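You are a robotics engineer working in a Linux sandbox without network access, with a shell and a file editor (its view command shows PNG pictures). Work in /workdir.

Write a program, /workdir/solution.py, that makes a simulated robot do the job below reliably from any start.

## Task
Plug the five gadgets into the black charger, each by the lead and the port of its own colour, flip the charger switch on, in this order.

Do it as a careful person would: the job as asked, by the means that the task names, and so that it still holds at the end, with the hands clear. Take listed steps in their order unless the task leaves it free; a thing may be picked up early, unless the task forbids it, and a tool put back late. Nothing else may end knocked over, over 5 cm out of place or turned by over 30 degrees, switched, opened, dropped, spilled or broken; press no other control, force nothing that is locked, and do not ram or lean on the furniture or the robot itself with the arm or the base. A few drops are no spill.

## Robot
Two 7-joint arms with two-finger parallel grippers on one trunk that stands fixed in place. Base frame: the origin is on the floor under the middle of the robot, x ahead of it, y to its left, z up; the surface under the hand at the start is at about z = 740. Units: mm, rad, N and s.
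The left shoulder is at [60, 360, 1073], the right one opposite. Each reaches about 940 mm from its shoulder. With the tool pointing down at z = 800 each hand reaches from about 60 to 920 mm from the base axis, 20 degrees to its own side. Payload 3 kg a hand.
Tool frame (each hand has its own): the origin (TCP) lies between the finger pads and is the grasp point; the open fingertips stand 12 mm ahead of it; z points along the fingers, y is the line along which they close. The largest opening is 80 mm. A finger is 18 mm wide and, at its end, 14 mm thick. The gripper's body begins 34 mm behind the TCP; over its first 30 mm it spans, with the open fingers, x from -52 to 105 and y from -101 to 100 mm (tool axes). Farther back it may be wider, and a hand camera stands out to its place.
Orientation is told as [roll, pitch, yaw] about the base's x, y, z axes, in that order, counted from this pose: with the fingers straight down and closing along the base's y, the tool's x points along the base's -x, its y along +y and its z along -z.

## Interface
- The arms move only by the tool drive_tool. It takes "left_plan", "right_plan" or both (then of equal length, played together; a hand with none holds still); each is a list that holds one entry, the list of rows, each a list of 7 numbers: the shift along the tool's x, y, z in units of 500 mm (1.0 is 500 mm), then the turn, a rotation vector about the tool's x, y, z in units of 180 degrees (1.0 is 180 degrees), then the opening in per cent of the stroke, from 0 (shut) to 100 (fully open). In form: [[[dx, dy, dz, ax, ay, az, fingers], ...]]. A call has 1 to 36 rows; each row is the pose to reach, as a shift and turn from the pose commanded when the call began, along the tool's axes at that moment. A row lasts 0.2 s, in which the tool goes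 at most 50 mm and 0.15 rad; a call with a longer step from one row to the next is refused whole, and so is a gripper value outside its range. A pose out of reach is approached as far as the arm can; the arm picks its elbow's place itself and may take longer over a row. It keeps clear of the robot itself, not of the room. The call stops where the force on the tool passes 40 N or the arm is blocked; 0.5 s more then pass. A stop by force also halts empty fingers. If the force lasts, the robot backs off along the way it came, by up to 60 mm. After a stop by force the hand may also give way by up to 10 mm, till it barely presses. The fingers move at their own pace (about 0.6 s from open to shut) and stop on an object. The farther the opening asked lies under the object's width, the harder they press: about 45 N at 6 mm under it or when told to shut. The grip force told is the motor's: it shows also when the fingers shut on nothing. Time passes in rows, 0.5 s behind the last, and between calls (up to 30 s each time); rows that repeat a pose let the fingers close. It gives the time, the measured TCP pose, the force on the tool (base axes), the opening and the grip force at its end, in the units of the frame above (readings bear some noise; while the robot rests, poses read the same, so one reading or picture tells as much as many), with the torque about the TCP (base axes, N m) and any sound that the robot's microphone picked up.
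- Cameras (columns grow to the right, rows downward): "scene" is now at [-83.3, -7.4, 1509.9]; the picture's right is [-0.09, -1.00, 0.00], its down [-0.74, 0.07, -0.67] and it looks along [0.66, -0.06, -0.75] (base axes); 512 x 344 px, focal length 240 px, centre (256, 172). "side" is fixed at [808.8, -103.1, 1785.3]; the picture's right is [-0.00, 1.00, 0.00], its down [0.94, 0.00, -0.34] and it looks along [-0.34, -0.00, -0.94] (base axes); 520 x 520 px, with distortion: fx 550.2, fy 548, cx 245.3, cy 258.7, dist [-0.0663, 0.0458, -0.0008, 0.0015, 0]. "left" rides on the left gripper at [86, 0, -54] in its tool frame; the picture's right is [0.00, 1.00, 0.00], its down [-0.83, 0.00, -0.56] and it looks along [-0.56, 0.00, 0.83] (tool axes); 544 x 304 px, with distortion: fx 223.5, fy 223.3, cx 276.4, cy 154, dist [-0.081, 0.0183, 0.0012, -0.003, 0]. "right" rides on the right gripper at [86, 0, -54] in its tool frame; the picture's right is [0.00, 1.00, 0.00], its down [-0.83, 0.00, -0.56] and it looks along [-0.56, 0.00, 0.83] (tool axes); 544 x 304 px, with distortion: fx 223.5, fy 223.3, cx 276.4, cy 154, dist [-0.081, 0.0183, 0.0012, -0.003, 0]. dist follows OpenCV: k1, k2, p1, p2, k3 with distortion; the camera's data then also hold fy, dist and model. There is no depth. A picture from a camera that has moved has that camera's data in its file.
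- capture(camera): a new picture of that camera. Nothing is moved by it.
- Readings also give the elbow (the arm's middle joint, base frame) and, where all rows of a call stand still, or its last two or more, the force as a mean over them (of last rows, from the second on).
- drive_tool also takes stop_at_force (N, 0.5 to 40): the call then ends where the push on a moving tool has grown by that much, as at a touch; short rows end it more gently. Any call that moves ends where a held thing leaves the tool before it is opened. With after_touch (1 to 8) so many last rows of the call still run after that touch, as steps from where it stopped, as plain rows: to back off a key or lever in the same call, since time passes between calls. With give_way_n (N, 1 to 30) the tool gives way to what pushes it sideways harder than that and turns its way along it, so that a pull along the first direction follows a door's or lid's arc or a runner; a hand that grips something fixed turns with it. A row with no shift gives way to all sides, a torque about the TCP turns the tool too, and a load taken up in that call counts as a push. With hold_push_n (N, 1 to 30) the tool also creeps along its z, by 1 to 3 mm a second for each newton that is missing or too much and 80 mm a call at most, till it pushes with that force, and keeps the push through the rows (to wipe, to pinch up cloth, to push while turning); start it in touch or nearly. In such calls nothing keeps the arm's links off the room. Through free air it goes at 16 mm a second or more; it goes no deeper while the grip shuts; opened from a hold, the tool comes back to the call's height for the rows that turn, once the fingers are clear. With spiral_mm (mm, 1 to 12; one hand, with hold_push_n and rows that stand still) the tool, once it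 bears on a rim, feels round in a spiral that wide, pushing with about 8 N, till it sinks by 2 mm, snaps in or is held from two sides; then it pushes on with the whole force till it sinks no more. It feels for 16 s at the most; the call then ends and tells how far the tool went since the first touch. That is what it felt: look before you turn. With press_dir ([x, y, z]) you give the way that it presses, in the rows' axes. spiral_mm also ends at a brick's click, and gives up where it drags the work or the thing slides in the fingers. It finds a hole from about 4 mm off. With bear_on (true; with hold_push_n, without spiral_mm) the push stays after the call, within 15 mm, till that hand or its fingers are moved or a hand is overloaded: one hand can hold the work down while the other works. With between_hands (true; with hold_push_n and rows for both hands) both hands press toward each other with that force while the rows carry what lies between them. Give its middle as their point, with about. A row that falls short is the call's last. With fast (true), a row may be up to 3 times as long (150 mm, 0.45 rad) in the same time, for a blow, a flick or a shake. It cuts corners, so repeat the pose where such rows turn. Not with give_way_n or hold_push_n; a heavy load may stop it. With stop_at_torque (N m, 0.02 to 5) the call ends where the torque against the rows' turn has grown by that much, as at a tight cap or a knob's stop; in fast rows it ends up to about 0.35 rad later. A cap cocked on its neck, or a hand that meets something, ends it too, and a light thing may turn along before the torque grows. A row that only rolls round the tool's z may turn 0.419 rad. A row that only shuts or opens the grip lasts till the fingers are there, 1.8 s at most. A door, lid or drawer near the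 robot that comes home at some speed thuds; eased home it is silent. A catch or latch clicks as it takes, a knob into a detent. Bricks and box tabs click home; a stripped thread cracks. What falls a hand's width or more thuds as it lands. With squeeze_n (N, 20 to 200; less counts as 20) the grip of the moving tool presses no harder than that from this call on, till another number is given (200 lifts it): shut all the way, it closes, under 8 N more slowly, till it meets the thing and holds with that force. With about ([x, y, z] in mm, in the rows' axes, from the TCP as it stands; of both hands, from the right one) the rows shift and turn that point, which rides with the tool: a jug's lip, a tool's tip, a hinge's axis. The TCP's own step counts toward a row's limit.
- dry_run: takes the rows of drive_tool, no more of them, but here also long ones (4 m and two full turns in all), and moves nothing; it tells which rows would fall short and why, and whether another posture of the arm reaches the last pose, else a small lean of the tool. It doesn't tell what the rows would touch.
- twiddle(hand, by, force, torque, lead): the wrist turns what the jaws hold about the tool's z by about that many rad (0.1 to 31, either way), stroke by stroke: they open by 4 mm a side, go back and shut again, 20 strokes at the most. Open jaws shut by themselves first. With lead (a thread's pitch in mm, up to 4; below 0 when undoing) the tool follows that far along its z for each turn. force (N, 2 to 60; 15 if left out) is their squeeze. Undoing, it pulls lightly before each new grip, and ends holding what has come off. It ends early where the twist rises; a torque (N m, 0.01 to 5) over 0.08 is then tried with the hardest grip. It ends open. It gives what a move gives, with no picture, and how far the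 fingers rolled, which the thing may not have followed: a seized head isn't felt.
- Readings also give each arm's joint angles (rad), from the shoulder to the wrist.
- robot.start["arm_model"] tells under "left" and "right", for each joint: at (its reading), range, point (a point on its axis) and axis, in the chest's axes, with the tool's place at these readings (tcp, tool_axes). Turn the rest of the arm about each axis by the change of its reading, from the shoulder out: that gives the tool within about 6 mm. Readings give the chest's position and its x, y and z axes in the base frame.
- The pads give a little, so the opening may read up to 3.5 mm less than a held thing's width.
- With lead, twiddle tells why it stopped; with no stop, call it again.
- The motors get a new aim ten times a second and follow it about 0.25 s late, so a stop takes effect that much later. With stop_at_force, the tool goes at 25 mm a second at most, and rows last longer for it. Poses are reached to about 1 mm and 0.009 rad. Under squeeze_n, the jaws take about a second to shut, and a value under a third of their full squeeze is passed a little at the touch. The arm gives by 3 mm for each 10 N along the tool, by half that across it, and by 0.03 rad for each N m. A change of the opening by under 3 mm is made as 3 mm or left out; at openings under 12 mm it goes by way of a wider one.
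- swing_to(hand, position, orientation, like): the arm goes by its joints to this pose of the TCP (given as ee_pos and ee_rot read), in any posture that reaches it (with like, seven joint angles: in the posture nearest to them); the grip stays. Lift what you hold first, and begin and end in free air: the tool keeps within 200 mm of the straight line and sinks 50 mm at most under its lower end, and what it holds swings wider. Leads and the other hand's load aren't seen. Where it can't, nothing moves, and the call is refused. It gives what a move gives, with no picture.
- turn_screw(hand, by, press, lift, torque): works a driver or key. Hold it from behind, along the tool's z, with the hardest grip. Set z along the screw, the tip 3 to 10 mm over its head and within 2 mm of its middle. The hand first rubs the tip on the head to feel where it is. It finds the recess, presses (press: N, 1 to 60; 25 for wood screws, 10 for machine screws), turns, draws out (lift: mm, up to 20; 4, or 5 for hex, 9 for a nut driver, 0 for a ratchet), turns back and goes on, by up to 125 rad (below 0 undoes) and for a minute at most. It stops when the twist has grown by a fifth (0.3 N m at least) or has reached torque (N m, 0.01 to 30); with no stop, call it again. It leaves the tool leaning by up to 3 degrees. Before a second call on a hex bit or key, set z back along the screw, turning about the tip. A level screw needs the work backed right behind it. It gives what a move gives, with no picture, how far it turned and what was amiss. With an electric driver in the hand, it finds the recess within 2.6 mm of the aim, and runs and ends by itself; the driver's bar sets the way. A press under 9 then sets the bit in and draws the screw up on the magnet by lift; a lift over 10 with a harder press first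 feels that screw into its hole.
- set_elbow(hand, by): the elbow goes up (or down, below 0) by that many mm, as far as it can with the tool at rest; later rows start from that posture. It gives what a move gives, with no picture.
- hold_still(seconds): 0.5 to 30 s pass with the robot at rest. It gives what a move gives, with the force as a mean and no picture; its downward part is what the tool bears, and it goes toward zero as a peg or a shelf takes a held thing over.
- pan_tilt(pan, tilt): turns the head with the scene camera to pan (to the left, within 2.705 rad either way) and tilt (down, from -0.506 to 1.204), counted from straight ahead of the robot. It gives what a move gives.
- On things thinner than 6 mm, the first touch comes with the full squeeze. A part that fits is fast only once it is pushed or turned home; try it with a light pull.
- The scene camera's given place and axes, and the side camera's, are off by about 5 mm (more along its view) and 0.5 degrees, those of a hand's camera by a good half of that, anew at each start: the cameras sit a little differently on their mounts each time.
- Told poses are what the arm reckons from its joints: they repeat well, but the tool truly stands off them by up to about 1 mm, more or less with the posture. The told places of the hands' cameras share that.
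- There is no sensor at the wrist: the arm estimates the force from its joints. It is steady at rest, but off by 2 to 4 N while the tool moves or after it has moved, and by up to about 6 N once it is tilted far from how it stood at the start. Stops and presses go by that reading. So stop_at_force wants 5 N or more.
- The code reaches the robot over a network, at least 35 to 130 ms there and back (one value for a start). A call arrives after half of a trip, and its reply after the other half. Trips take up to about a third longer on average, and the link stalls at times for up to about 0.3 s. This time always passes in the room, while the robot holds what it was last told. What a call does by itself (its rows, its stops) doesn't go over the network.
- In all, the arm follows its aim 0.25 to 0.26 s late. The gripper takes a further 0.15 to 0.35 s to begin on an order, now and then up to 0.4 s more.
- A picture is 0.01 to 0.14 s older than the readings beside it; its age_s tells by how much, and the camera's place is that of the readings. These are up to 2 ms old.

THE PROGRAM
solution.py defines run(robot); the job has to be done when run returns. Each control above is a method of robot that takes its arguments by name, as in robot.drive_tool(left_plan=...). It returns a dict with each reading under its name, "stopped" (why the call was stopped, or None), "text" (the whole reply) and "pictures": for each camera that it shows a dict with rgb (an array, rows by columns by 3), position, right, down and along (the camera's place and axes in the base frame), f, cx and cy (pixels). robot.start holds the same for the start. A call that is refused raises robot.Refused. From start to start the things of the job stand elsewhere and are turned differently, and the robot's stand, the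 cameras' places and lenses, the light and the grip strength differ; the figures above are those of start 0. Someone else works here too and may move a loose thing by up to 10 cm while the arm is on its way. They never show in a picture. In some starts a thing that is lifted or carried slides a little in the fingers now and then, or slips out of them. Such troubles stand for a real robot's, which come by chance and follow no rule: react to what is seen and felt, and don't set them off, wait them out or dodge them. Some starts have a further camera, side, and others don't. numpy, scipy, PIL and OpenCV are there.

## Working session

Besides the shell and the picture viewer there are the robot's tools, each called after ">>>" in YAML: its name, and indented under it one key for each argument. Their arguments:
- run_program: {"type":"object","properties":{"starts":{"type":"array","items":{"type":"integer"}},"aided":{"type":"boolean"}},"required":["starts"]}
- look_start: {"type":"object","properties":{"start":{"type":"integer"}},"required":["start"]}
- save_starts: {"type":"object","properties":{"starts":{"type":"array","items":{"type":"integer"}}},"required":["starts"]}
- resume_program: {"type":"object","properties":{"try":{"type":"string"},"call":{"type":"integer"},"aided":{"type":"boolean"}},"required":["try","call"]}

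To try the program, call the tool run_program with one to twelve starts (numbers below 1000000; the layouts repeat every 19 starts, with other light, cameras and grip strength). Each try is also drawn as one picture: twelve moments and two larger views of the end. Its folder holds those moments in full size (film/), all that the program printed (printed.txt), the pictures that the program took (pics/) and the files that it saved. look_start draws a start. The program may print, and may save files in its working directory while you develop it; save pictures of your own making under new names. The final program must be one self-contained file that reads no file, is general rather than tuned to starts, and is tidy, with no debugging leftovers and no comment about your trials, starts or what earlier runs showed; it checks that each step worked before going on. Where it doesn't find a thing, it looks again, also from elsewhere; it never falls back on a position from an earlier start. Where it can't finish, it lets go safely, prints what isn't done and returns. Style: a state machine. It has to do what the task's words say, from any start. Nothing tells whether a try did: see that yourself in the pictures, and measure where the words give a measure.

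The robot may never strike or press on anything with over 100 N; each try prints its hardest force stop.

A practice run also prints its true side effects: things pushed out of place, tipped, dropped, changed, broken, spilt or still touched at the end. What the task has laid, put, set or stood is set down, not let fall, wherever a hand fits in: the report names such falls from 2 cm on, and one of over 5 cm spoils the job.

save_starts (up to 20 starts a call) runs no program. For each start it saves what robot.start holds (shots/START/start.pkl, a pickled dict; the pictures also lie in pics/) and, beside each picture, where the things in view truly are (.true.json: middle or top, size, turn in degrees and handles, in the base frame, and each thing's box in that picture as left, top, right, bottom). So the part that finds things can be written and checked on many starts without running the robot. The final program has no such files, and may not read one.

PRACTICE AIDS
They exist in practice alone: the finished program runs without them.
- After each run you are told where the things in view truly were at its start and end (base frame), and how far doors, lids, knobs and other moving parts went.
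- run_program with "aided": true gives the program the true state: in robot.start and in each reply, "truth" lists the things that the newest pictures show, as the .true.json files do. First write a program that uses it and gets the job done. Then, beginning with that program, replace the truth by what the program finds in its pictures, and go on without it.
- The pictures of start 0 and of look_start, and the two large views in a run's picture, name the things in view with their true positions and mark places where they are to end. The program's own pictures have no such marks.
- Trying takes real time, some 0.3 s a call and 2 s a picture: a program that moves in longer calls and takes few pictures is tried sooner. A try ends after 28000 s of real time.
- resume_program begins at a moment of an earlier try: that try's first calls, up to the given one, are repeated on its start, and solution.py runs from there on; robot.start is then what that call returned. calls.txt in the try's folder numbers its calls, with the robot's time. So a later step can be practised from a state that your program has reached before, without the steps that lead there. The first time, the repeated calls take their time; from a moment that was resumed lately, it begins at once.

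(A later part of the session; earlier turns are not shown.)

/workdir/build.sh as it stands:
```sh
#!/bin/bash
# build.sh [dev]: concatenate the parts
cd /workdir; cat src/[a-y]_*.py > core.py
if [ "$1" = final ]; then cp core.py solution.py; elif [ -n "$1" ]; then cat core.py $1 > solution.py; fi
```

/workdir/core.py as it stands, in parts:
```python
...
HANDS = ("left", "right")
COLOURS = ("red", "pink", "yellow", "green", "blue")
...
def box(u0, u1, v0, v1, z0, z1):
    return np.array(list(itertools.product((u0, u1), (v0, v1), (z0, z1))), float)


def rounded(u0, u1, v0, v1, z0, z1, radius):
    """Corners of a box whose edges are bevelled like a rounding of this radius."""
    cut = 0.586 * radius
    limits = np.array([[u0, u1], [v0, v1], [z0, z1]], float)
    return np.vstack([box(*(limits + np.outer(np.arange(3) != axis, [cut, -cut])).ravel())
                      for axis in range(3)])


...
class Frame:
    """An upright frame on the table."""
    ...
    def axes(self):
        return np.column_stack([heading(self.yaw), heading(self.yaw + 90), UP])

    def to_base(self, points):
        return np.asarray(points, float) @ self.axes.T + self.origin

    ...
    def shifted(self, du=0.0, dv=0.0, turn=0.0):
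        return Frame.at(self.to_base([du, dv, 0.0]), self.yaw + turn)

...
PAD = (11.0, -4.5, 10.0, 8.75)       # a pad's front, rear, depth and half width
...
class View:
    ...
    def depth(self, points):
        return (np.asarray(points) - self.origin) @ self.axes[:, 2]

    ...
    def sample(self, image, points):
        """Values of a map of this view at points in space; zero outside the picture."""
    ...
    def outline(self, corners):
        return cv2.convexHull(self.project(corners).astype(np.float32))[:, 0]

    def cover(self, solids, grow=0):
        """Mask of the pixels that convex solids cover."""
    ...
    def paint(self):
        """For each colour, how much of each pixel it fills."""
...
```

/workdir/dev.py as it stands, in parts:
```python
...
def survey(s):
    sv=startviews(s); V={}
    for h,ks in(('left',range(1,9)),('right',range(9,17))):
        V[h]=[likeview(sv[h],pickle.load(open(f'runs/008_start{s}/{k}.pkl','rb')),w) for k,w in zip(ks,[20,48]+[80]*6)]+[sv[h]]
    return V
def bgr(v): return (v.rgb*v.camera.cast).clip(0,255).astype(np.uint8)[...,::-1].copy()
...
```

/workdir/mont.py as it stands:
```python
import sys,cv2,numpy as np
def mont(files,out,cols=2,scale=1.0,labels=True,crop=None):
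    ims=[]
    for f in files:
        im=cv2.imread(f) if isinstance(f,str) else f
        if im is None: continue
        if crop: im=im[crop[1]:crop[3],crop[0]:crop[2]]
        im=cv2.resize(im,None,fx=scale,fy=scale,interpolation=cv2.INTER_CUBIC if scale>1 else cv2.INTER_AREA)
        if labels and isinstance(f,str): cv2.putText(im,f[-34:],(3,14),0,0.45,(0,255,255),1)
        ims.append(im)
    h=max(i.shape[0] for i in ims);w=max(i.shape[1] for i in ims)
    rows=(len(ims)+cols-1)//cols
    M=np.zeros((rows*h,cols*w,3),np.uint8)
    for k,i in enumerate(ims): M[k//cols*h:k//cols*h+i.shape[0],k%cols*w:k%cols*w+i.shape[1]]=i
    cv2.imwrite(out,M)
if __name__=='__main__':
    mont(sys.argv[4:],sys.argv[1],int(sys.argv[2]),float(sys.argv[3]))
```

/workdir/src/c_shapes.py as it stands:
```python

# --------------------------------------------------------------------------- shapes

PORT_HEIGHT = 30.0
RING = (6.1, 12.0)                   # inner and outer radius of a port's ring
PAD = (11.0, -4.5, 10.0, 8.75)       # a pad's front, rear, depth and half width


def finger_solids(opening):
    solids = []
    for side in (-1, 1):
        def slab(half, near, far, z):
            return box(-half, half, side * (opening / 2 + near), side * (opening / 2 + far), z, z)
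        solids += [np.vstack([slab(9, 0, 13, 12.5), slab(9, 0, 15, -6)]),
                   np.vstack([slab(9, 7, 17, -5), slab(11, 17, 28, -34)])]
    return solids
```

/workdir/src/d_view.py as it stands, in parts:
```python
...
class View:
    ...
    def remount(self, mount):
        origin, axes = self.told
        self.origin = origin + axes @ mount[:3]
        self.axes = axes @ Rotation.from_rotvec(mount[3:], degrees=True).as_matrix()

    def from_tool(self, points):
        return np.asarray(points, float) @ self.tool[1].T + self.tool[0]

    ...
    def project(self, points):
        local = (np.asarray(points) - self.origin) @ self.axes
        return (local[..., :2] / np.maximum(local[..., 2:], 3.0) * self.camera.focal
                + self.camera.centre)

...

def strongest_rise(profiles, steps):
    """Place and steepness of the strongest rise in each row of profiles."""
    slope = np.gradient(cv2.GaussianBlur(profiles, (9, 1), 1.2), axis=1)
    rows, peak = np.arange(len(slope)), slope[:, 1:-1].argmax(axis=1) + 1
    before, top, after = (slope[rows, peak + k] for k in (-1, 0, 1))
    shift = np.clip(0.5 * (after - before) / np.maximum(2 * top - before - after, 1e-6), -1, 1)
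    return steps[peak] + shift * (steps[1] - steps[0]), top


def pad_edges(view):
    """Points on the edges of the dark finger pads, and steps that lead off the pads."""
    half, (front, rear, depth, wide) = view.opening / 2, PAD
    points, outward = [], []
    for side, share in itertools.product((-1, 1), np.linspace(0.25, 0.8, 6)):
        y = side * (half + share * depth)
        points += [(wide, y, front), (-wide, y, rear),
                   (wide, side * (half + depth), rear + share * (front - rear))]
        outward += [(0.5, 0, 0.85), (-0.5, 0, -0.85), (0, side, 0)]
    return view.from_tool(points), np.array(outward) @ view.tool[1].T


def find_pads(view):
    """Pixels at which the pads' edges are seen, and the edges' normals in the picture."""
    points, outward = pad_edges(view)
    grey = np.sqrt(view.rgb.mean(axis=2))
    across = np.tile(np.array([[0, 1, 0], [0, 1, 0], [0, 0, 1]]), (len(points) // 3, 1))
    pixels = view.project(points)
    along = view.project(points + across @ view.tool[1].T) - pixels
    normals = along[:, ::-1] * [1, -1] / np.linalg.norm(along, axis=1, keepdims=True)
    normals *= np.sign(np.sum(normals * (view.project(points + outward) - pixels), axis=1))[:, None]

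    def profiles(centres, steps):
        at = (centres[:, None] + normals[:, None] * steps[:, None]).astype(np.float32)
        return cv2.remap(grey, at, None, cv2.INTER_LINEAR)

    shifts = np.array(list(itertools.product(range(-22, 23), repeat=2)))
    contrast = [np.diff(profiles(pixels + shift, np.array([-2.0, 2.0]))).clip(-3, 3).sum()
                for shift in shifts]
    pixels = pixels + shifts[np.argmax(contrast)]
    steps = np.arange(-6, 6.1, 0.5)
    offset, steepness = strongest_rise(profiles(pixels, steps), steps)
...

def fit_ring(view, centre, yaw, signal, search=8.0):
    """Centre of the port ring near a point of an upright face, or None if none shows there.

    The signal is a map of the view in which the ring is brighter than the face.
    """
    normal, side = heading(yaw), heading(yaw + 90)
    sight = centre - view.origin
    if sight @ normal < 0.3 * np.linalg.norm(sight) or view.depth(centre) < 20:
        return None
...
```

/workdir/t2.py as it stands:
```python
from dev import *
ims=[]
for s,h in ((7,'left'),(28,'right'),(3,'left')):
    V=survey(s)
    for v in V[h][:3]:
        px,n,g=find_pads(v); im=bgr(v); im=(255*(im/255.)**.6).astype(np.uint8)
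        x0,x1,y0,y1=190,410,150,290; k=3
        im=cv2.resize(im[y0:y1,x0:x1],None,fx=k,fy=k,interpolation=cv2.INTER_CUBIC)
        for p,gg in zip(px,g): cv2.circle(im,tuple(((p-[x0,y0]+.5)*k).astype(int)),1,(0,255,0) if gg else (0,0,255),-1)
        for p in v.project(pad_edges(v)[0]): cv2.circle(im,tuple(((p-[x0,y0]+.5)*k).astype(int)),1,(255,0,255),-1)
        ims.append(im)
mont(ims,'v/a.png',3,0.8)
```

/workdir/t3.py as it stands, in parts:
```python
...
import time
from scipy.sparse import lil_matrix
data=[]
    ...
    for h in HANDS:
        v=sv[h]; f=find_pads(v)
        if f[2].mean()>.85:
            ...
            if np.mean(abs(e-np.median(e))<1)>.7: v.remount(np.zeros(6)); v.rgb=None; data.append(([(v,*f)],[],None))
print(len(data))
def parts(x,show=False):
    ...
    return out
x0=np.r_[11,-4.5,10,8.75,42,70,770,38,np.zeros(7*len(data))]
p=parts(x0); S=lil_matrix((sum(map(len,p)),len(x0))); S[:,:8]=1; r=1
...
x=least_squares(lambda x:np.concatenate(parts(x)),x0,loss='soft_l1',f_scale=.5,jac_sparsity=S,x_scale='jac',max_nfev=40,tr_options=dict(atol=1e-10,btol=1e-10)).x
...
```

View /workdir/v/a.png

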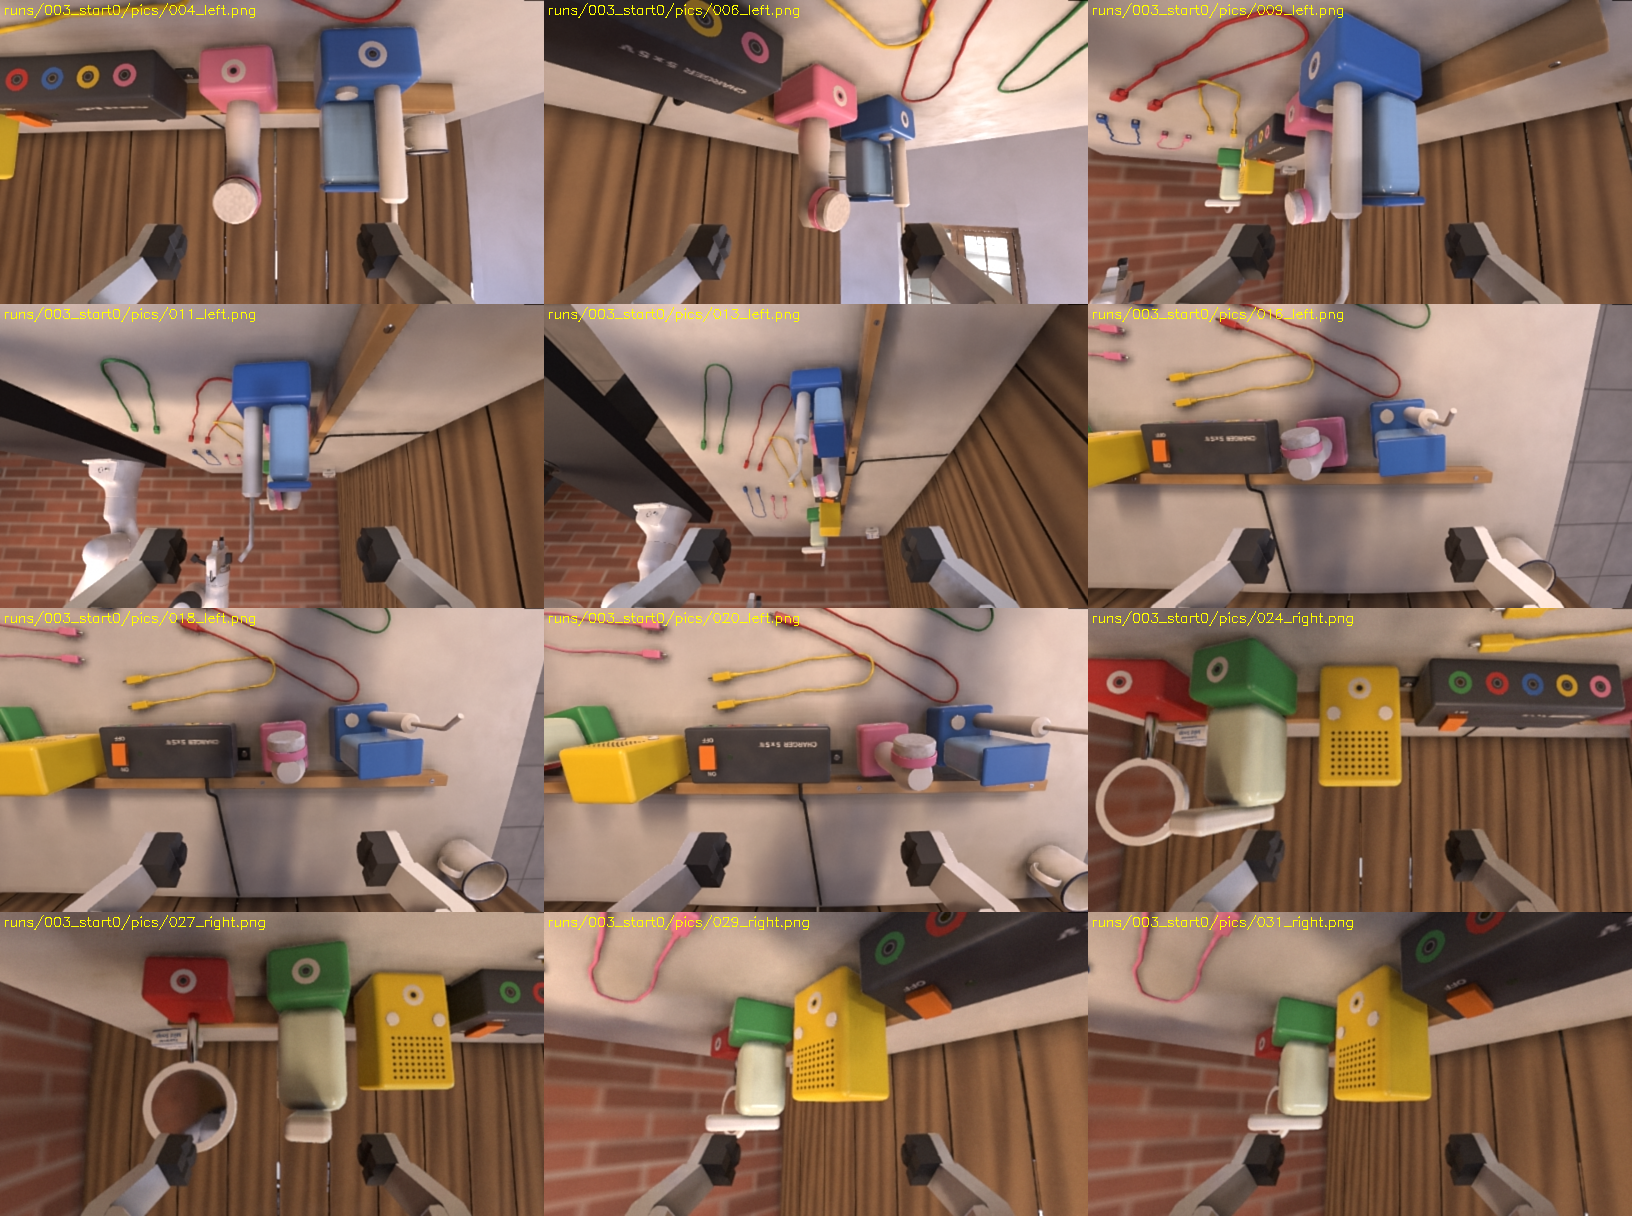

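```bash
cd /workdir && ls runs/004_start0/pics runs/006* runs/007* | grep -v json | head -60; python3 - <<'E'
import glob
from mont import mont
fs=[f for f in sorted(glob.glob('runs/004_start0/pics/*.png')) if '000_' not in f and ('left' in f or 'right' in f)]
print(fs)
mont(fs[:9],'v/a.png',3,1.8,crop=(130,100,430,304))
E
```

```text
runs/004_start0/pics:
000_left.png
000_right.png
000_scene.png
000_side.png
004_left.png
006_left.png
009_left.png
012_left.png
014_left.png
016_left.png
019_right.png
021_left.png
022_right.png
023_side.png
025_left.png
026_right.png
038_left.png
039_right.png

runs/006_start0:
1.pkl
calls.txt
film
film.png
pics
printed.txt
solution.py
['runs/004_start0/pics/004_left.png', 'runs/004_start0/pics/006_left.png', 'runs/004_start0/pics/009_left.png', 'runs/004_start0/pics/012_left.png', 'runs/004_start0/pics/014_left.png', 'runs/004_start0/pics/016_left.png', 'runs/004_start0/pics/019_right.png', 'runs/004_start0/pics/021_left.png', 'runs/004_start0/pics/022_right.png', 'runs/004_start0/pics/025_left.png', 'runs/004_start0/pics/026_right.png', 'runs/004_start0/pics/038_left.png', 'runs/004_start0/pics/039_right.png']ls: cannot access 'runs/007*': No such file or directory
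```

View /workdir/v/a.png

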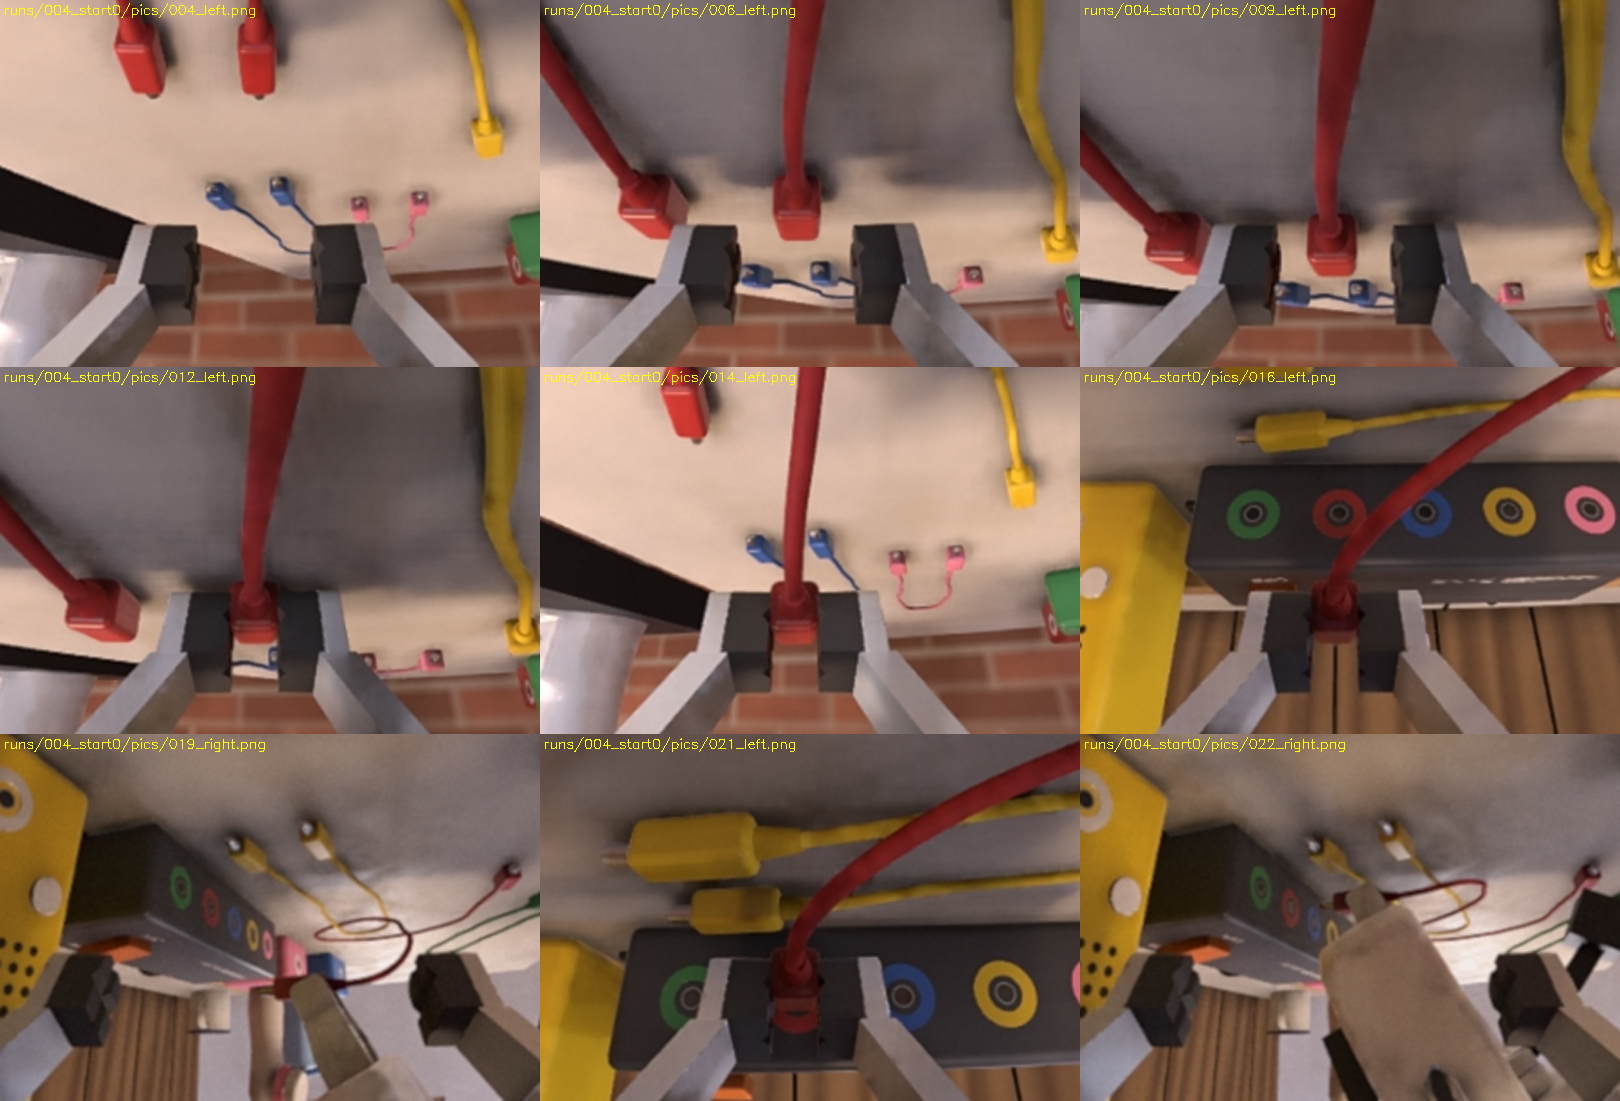

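```bash
cd /workdir && sed -i 's/^PAD = .*#/PAD = (9.5, -5.5, 9.4, 8.75)         #/' src/c_shapes.py && ./build.sh && sed -i "s/for s,h in .*/for s,h in ((7,'left'),(28,'right'),(31,'right')):/; s/x0,x1,y0,y1=190,410,150,290; k=3/x0,x1,y0,y1=150,450,205,315; k=3/; s/mont(ims,'v\/a.png',3,0.8)/mont(ims,'v\/a.png',3,0.6)/" t2.py && python3 t2.py
```

```text
(no output)
```

View /workdir/v/a.png

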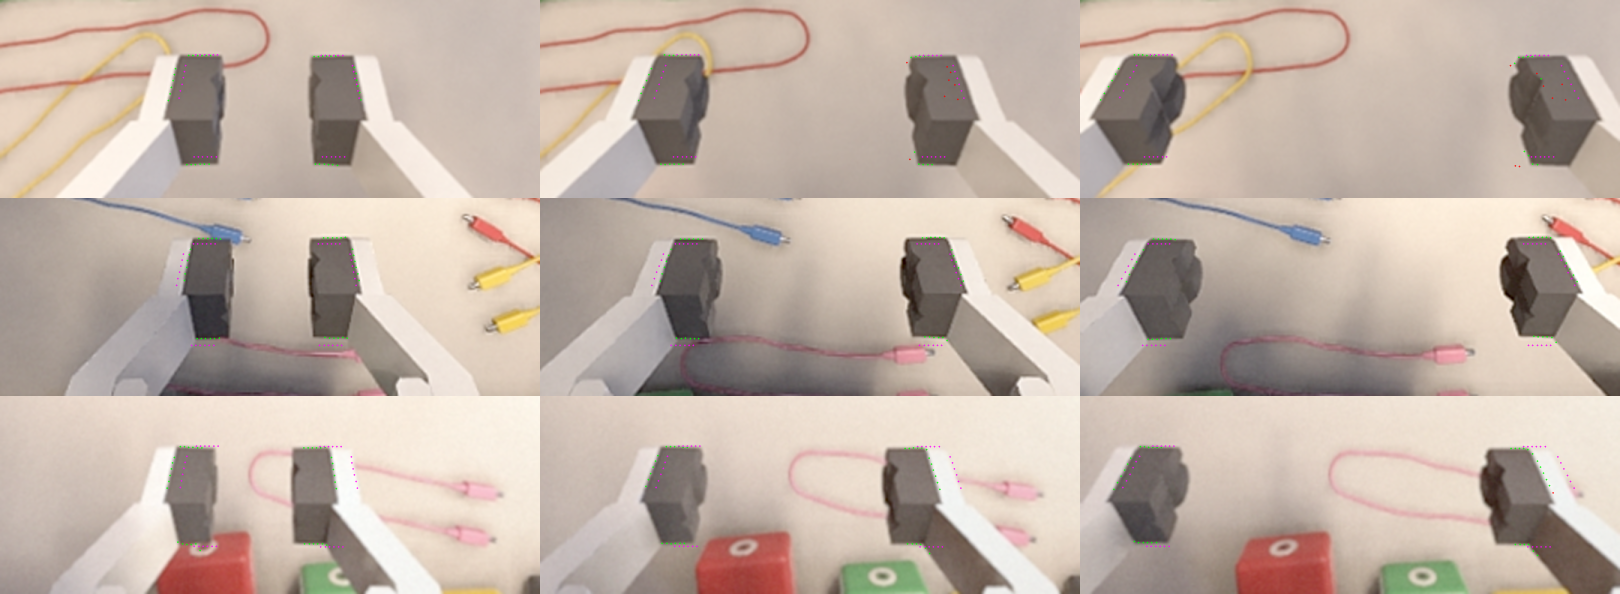

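```bash
cd /workdir && python3 - <<'E'
s=open('src/d_view.py').read()
a=s.index('def strongest_rise'); b=s.index('def fit_ring')
new='''def strongest_rise(profiles, steps):
    """Place and steepness of the strongest rise in each row of profiles."""
    slope = np.gradient(cv2.GaussianBlur(profiles, (9, 1), 1.2), axis=1)
    rows, peak = np.arange(len(slope)), slope[:, 1:-1].argmax(axis=1) + 1
    before, top, after = (slope[rows, peak + k] for k in (-1, 0, 1))
    shift = np.clip(0.5 * (after - before) / np.maximum(2 * top - before - after, 1e-6), -1, 1)
    return steps[peak] + shift * (steps[1] - steps[0]), top


def profiles(image, pixels, normals, steps):
    """Values of a picture along lines through the pixels."""
    at = (pixels[:, None] + normals[:, None] * steps[:, None]).astype(np.float32)
    return cv2.remap(image.astype(np.float32, copy=False), at, None, cv2.INTER_LINEAR)


def pad_edges(view):
    """Points on the edges of the dark finger pads, and the edges' normals in the picture."""
    half, (front, rear, depth, wide) = view.opening / 2, PAD
    points, along, outward = [], [], []
    for side, share in itertools.product((-1, 1), np.linspace(0.25, 0.8, 6)):
        y = side * (half + share * depth)
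        points += [(wide, y, front), (-wide, y, rear),
                   (wide, side * (half + depth), rear + share * (front - rear))]
        along += [(0, 1, 0), (0, 1, 0), (0, 0, 1)]
        outward += [(0, 0, 1), (0, 0, -1), (0, side, 0)]
    pixels, along, outward = (view.project(view.from_tool(np.add(points, step)))
                              for step in (0, along, outward))
    normals = (along - pixels)[:, ::-1] * [1, -1]
    normals /= np.linalg.norm(normals, axis=1, keepdims=True)
    normals *= np.sign(np.sum(normals * (outward - pixels), axis=1))[:, None]
    return view.from_tool(points), normals


def calibrate(views):
    """Find how a hand camera truly sits from where it sees its own pads. True if it fits."""
    shifts = np.array(list(itertools.product(range(-10, 11), range(-10, 11), range(-14, 15, 2))))
    contrast, edges = 0, []
    for view in views:
        view.remount(np.zeros(6))
        points, normals = pad_edges(view)
        grey = np.sqrt(view.rgb.mean(axis=2))
        pixels = view.project(points - (shifts @ view.axes.T)[:, None]).astype(np.float32)
        outside, inside = (cv2.remap(grey, (pixels + step * normals).astype(np.float32), None,
                                     cv2.INTER_LINEAR) for step in (2, -2))
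        contrast = contrast + (outside - inside).clip(-3, 3).sum(axis=1)
        edges.append((view, points, normals, grey))
    found, steps = [], np.arange(-5, 5.1, 0.5)
    for view, points, normals, grey in edges:
        pixels = view.project(points - view.axes @ shifts[np.argmax(contrast)])
        offset, steepness = strongest_rise(profiles(grey, pixels, normals, steps), steps)
        found.append((view, points, pixels + normals * offset[:, None], normals, steepness > 0.15))

    def misfit(guess):
        errors = []
        for view, points, pixels, normals, good in found:
            view.remount(guess[:6])
            errors.append((np.sum((pixels - view.project(points)) * normals, axis=1)
                           - guess[6])[good])
        return np.concatenate(errors)

    spread = np.array([3, 3, 4, 0.06, 0.06, 0.15, 0.5])
    fit = least_squares(lambda guess: np.r_[misfit(guess), 0.5 * guess / spread], np.zeros(7),
                        loss="soft_l1", f_scale=0.5)
    good = np.sum(np.abs(misfit(fit.x)) < 0.8) > 0.7 * len(points) * len(views)
    if good:
        views[0].camera.mount = fit.x[:6]
    for view in views:
        view.remount(view.camera.mount)
    return good


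'''
open('src/d_view.py','w').write(s[:a]+new+s[b:])
s=open('t3.py').read()
s=s.replace("from scipy.sparse","""def find_pads(v):
    v.remount(v.camera.mount); P,n=pad_edges(v); px=v.project(P); st=np.arange(-4,4.1,.5)
    o,g=strongest_rise(profiles(np.sqrt(v.rgb.mean(2)),px,n,st),st); return px+n*o[:,None],n,g>.15
from scipy.sparse""")
a=s.index("        v=sv[h]; f=find_pads(v)"); b=s.index("print(len(data))")
s=s[:a]+"""        v=sv[h]
        if calibrate([v]): f=find_pads(v); v.rgb=None; data.append(([(v,*f)],[],None))
"""+s[b:]
s=s.replace("x0=np.r_[11,-4.5,10,8.75,42,70,770,38,np.zeros(7*len(data))]","x0=np.r_[9.5,-5.5,9.4,8.75,42,70,768,38,np.concatenate([np.r_[d[0][0][0].camera.mount,0] for d in data])]")
open('t3.py','w').write(s)
E
./build.sh; time python3 t3.py
```

```text
3 left True [-1.96  3.57  0.15 -0.01 -0.    0.05] 27 ring mean [ 0.   -0.52 -1.5 ] sd [0.   1.1  0.54] [-0.2, -0.8, -0.6, -0.6, -0.3] 0.53
3 right True [-0.77  0.11 -1.83 -0.   -0.02 -0.14] 26 ring mean [ 0.    0.07 -0.91] sd [0.   0.4  0.35] [-0.2, -0.1, 0.1, 0.3, 0.2] 0.58
7 left True [ 0.6   1.79  6.15 -0.01 -0.03 -0.11] 24 ring mean [ 0.    0.97 -2.03] sd [0.   1.05 0.38] [1.1, 0.6, 1.1, 1.0, 1.0] 0.53
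7 right True [ 1.31 -2.17 -1.07  0.    0.03  0.27] 24 ring mean [ 0.   -1.72 -1.7 ] sd [0.   0.61 0.93] [-1.6, -1.9, -1.6, -1.8, -1.8] 0.57
28 left True [ 4.04  1.82 -0.59  0.    0.1   0.23] 18 ring mean [ 0.   -4.75 -4.17] sd [0.   1.68 0.69] [-5.1, -5.9, -4.1, -4.7, -3.8] 0.63
28 right True [-0.87  0.66 -2.15  0.01  0.03  0.33] 24 ring mean [ 0.   -0.49 -3.53] sd [0.   1.11 1.14] [-1.0, -0.7, -0.4, -0.2, -0.2] 0.58
31 left True [ 0.86 -2.01 -0.45  0.    0.   -0.15] 30 ring mean [ 0.   -0.55 -4.33] sd [0.   1.01 0.87] [-1.0, -0.7, -0.3, -0.5, -0.3] 0.58
31 right True [ 3.89 -1.44 -3.84  0.    0.01 -0.08] 20 ring mean [ 0.    1.42 -6.19] sd [0.   0.95 1.7 ] [0.7, 1.2, 1.2, 2.1, 2.2] 0.59
76
[-2.04  3.82 -0.08  0.16  0.04  0.03  0.02] 0.22 0.26
[-0.71  0.41 -1.86  0.15 -0.07 -0.17 -0.2 ] 0.16 0.23
[ 0.93  1.83  6.02  0.04 -0.21 -0.06  0.09] 0.25 0.41
[ 0.76 -2.07 -0.96  0.03  0.3   0.17  0.06] 0.38 0.24
[ 3.1   1.58 -0.5  -0.14  0.57  0.07 -0.06] 0.35 0.32
[-1.19  0.33 -1.93 -0.21  0.17  0.26  0.14] 0.21 0.35
[ 0.8  -2.27 -0.17 -0.19  0.04 -0.14 -0.18] 0.21 0.31
[ 3.42 -2.22 -3.72 -0.4   0.23 -0.15  0.01] 0.34 0.24
[  9.48  -5.51   9.39   8.74  42.68  70.07 767.49  38.07]
[ 0.05 -0.27  0.49  0.01  0.03 -0.06  0.04] [1.82 1.95 3.98 0.08 0.28 0.21 0.37]
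real	0m16.929s
user	0m16.287s
sys	0m0.981s
```

```bash
cd /workdir && cat > src/c_shapes.py <<'E'


# --------------------------------------------------------------------------- shapes

PORT_HEIGHT = 28.0
RING = (6.1, 12.0)                   # inner and outer radius of a port's ring
PAD = (9.5, -5.5, 9.4, 8.75)         # a pad's front, rear, depth and half width


@dataclass(frozen=True)
class Gadget:
    """A gadget's coloured base and the boxes (u, v and z limits) of what stands on it."""
    depth: float
    width: float
    height: float
    radius: float
    upper: tuple = ()

    @cached_property
    def base(self):
        half = self.width / 2
        return rounded(0, self.depth, -half, half, 2, self.height, self.radius)

    @cached_property
    def boxes(self):
        return ((0, self.depth, -self.width / 2, self.width / 2, 0, self.height),) + self.upper


GADGETS = {
    "blue": Gadget(84, 84, 54, 6, ((36, 84, -42, 42, 54, 144), (8, 32, 4, 28, 54, 150),
                                   (-6, 24, 12, 20, 150, 212), (10, 32, -30, -8, 54, 60))),
    "pink": Gadget(74, 68, 54, 6, ((23, 61, -19, 19, 54, 168), (6, 42, -20, 20, 128, 170))),
    "yellow": Gadget(72, 80, 130, 6, ((-4, 0, -34, 34, 50, 66),)),
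    "green": Gadget(76, 66, 54, 6, ((8, 68, -27, 27, 54, 150), (-18, 68, -17, 17, 148, 169))),
    "red": Gadget(70, 76, 52, 6, ((31, 45, -7, 7, 52, 100), (28, 48, -49, 49, 99, 197))),
}


def finger_solids(opening):
    solids = []
    for side in (-1, 1):
        def slab(half, near, far, z):
            return box(-half, half, side * (opening / 2 + near), side * (opening / 2 + far), z, z)
        solids += [np.vstack([slab(9, 0, 14, 10), slab(9, 0, 15, -6)]),
                   np.vstack([slab(9, 7, 17, -5), slab(11, 17, 28, -34)])]
    return solids
E
cat > src/e_fit.py <<'E'


def trace_outline(view, frame, solids, colour, screen, reach):
    """Points on a model's outline, the pixels at which its colour ends there, the outline's
    normals in the picture, and whether an end was found."""
    points, normals = [], []
    for corners in solids:
        if view.depth(frame.to_base(corners)).min() < 15:
            continue
        pixels = view.project(frame.to_base(corners))
        hull = cv2.convexHull(pixels.astype(np.float32), returnPoints=False)[:, 0]
        others = view.cover([frame.to_base(c) for c in solids if c is not corners], 1)
        for a, b in zip(hull, np.roll(hull, -1)):
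            edge = pixels[b] - pixels[a]
            length = np.linalg.norm(edge)
            count = min(int(length / 1.5), 14)
            normal = edge[::-1] * [1, -1] / max(length, 1e-6)
            for share in (np.arange(count) + 0.5) / max(count, 1):
                column, row = (pixels[a] + share * edge).round().astype(int)
                if (0 <= row < others.shape[0] and 0 <= column < others.shape[1]
                        and not others[row, column] and not screen[row, column]):
                    points.append(corners[a] + share * (corners[b] - corners[a]))
                    normals.append(normal)
    if len(points) < 4:
        return None
    points, normals = np.array(points), np.array(normals)
    pixels = view.project(frame.to_base(points))
    span = 2.5 + reach * view.camera.focal[0] / view.depth(frame.origin)
    steps = np.arange(-span, span + 0.1, 0.5)
    offset, steepness = strongest_rise(
        -profiles(view.paint[colour], pixels, normals, steps), steps)
    return points, pixels + normals * offset[:, None], normals, steepness > 0.04


def fit_outline(views, frame, solids, colour, screens, reaches=(8, 4, 2, 1)):
    """Shift and turn a model on the table till its outline lies on the edges of its colour.

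    Screens are masks of what stands in the way in each view. Returns the frame and the share
    of the outline that is confirmed.
    """
    for reach in reaches:
        traces = [(view, trace) for view, screen in zip(views, screens)
                  if (trace := trace_outline(view, frame, solids, colour, screen, reach))]
        if not traces:
            return frame, 0.0
        found = np.concatenate([trace[3] for _, trace in traces])

        def misfit(guess):
            return np.concatenate([
                np.sum((view.project(guess.to_base(points)) - pixels) * normals, axis=1)
                for view, (points, pixels, normals, _) in traces])

        error = misfit(frame)
        slopes = np.column_stack([misfit(frame.shifted(*step)) - error for step in np.eye(3)]
                                 + [np.ones(len(error))])
        weight = found * 1.0
        for _ in range(6):
            rows = slopes * weight[:, None]
            step = np.linalg.solve(rows.T @ slopes + np.diag([0.02, 0.02, 0.02, 10]),
                                   -rows.T @ error)
            weight = found / (1 + ((error + slopes @ step) / 0.7) ** 2)
        frame = frame.shifted(*step[:3])
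    return frame, float(np.mean(found & (np.abs(error + slopes @ step) < 1.2)))
E
./build.sh; cat > t4.py <<'E'
from dev import *
import time
def screens(views,colour,frame,others):
    out=[]
    for v in views:
        sol=[frame.to_base(box(*b)) for b in GADGETS[colour].upper if b[1]>0]
        d=np.linalg.norm((frame.to_base([35,0,0])-v.origin)[:2])
        for c,f in others.items():
            if c!=colour and np.linalg.norm((f.to_base([35,0,0])-v.origin)[:2])<d: sol+=[f.to_base(box(*b)) for b in GADGETS[c].boxes]
        out.append(v.cover(sol,1)|~v.clear)
    return out
def guess(views,c,table=740):
    xs,ys=np.meshgrid(np.arange(400,1050,6.),np.arange(-650,650,6.))
    tot=0;n=0
    for v in views:
        m=cv2.morphologyEx(v.paint[c],cv2.MORPH_OPEN,np.ones((4,4)))*v.clear
        for z in (12,42):
            P=np.dstack([xs,ys,np.full_like(xs,table+z)])
            tot=tot+v.sample(m,P); n=n+v.sample(v.clear,P)
    sc=cv2.blur(tot/(n+1),(9,9)); k=np.argmax(sc)
    return np.array([xs.flat[k],ys.flat[k],table]),sc.flat[k]
def allg(views):
    G={}; info={}
    for c in COLOURS:
        p,sc=guess(views,c); G[c]=Frame.at(p,0).shifted(-GADGETS[c].depth/2); info[c]=[sc]
    for c in COLOURS:
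        d=GADGETS[c].depth/2
        fits=[]
        for yaw in (-25,0,25):
            f=G[c].shifted(d,0,yaw).shifted(-d)
            fits.append(fit_outline(views,f,[GADGETS[c].base],c,screens(views,c,f,G),(14,8,4,2)))
        G[c],q=max(fits,key=lambda t:t[1]); info[c]+=[q,[round(f[0].yaw) for f in fits]]
    return G,info
def draw(views,G):
    ims=[]
    for v in views:
        im=bgr(v)
        for c,f in G.items():
            for s in [GADGETS[c].base]+[box(*b) for b in GADGETS[c].upper]:
                if v.depth(f.to_base(s)).min()>15: cv2.polylines(im,[(v.outline(f.to_base(s))*16).astype(np.int32)],True,(255,255,0),1,cv2.LINE_AA,4)
        ims.append(im)
    return ims
if __name__=='__main__':
  ims=[]
  for s in (3,7,28,31):
    V=survey(s)
    for h in HANDS:
        calibrate(V[h][:3])
        for v in V[h]: v.remount(v.camera.mount)
    views=[V[h][k] for h in HANDS for k in (3,4,5)]
    t=time.time(); G,info=allg(views); print(s,time.time()-t)
    for c in G: print('  ',c,G[c].origin,round(G[c].yaw,1),np.round(info[c][:2],2),info[c][2])
    ims+=draw([views[0],views[3],views[4]],G)
  mont(ims,'v/a.png',3,0.95)
E
python3 t4.py
```

```text
3 0.483351469039917
   red [ 642.54 -409.07  740.  ] 5.6 [0.85 0.73] [3, 6, 6]
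   pink [618.46 170.4  740.  ] 5.3 [0.68 0.55] [-7, 6, 5]
   yellow [810.31 -49.78 740.  ] -11.7 [0.85 0.79] [-12, -11, 26]
   green [ 662.38 -298.66  740.  ] 11.3 [0.58 0.84] [-17, 11, 12]
   blue [615.25 277.19 740.  ] 3.0 [0.64 0.92] [3, 3, 3]
7 0.4884374141693115
   red [ 914.72 -336.07  740.  ] -7.6 [0.47 0.41] [-7, -8, 10]
   pink [710.16 121.1  740.  ] 0.7 [0.71 0.59] [1, 1, 1]
   yellow [ 714.41 -227.24  740.  ] 9.2 [0.89 0.54] [-32, 9, 12]
   green [ 756.89 -338.8   740.  ] 13.1 [0.5  0.89] [-10, 13, 13]
   blue [748.88 224.96 740.  ] 3.7 [0.58 0.58] [-44, 2, 4]
28 0.46587395668029785
   red [ 723.09 -508.78  740.  ] -9.0 [0.51 0.43] [-9, 7, 18]
   pink [680.33  56.17 740.  ] -1.4 [0.73 0.51] [-1, 0, 0]
   yellow [ 709.49 -271.58  740.  ] -1.1 [0.89 0.21] [-1, -1, 30]
   green [ 677.32 -394.42  740.  ] 6.3 [0.63 0.7 ] [-1, 6, 6]
   blue [670.   172.03 740.  ] 3.5 [0.63 0.58] [3, 3, 5]
31 0.5106201171875
   red [ 627.93 -303.6   740.  ] 7.2 [0.85 0.69] [7, 7, 6]
   pink [634.74 280.67 740.  ] -11.3 [0.56 0.65] [-11, -11, -3]
   yellow [674.32 -72.7  740.  ] 1.3 [0.89 0.44] [1, 3, 3]
   green [ 652.13 -180.1   740.  ] 2.5 [0.55 0.67] [2, 2, 2]
   blue [651.2  407.26 740.  ] -1.4 [0.65 0.61] [-1, -1, -1]
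```

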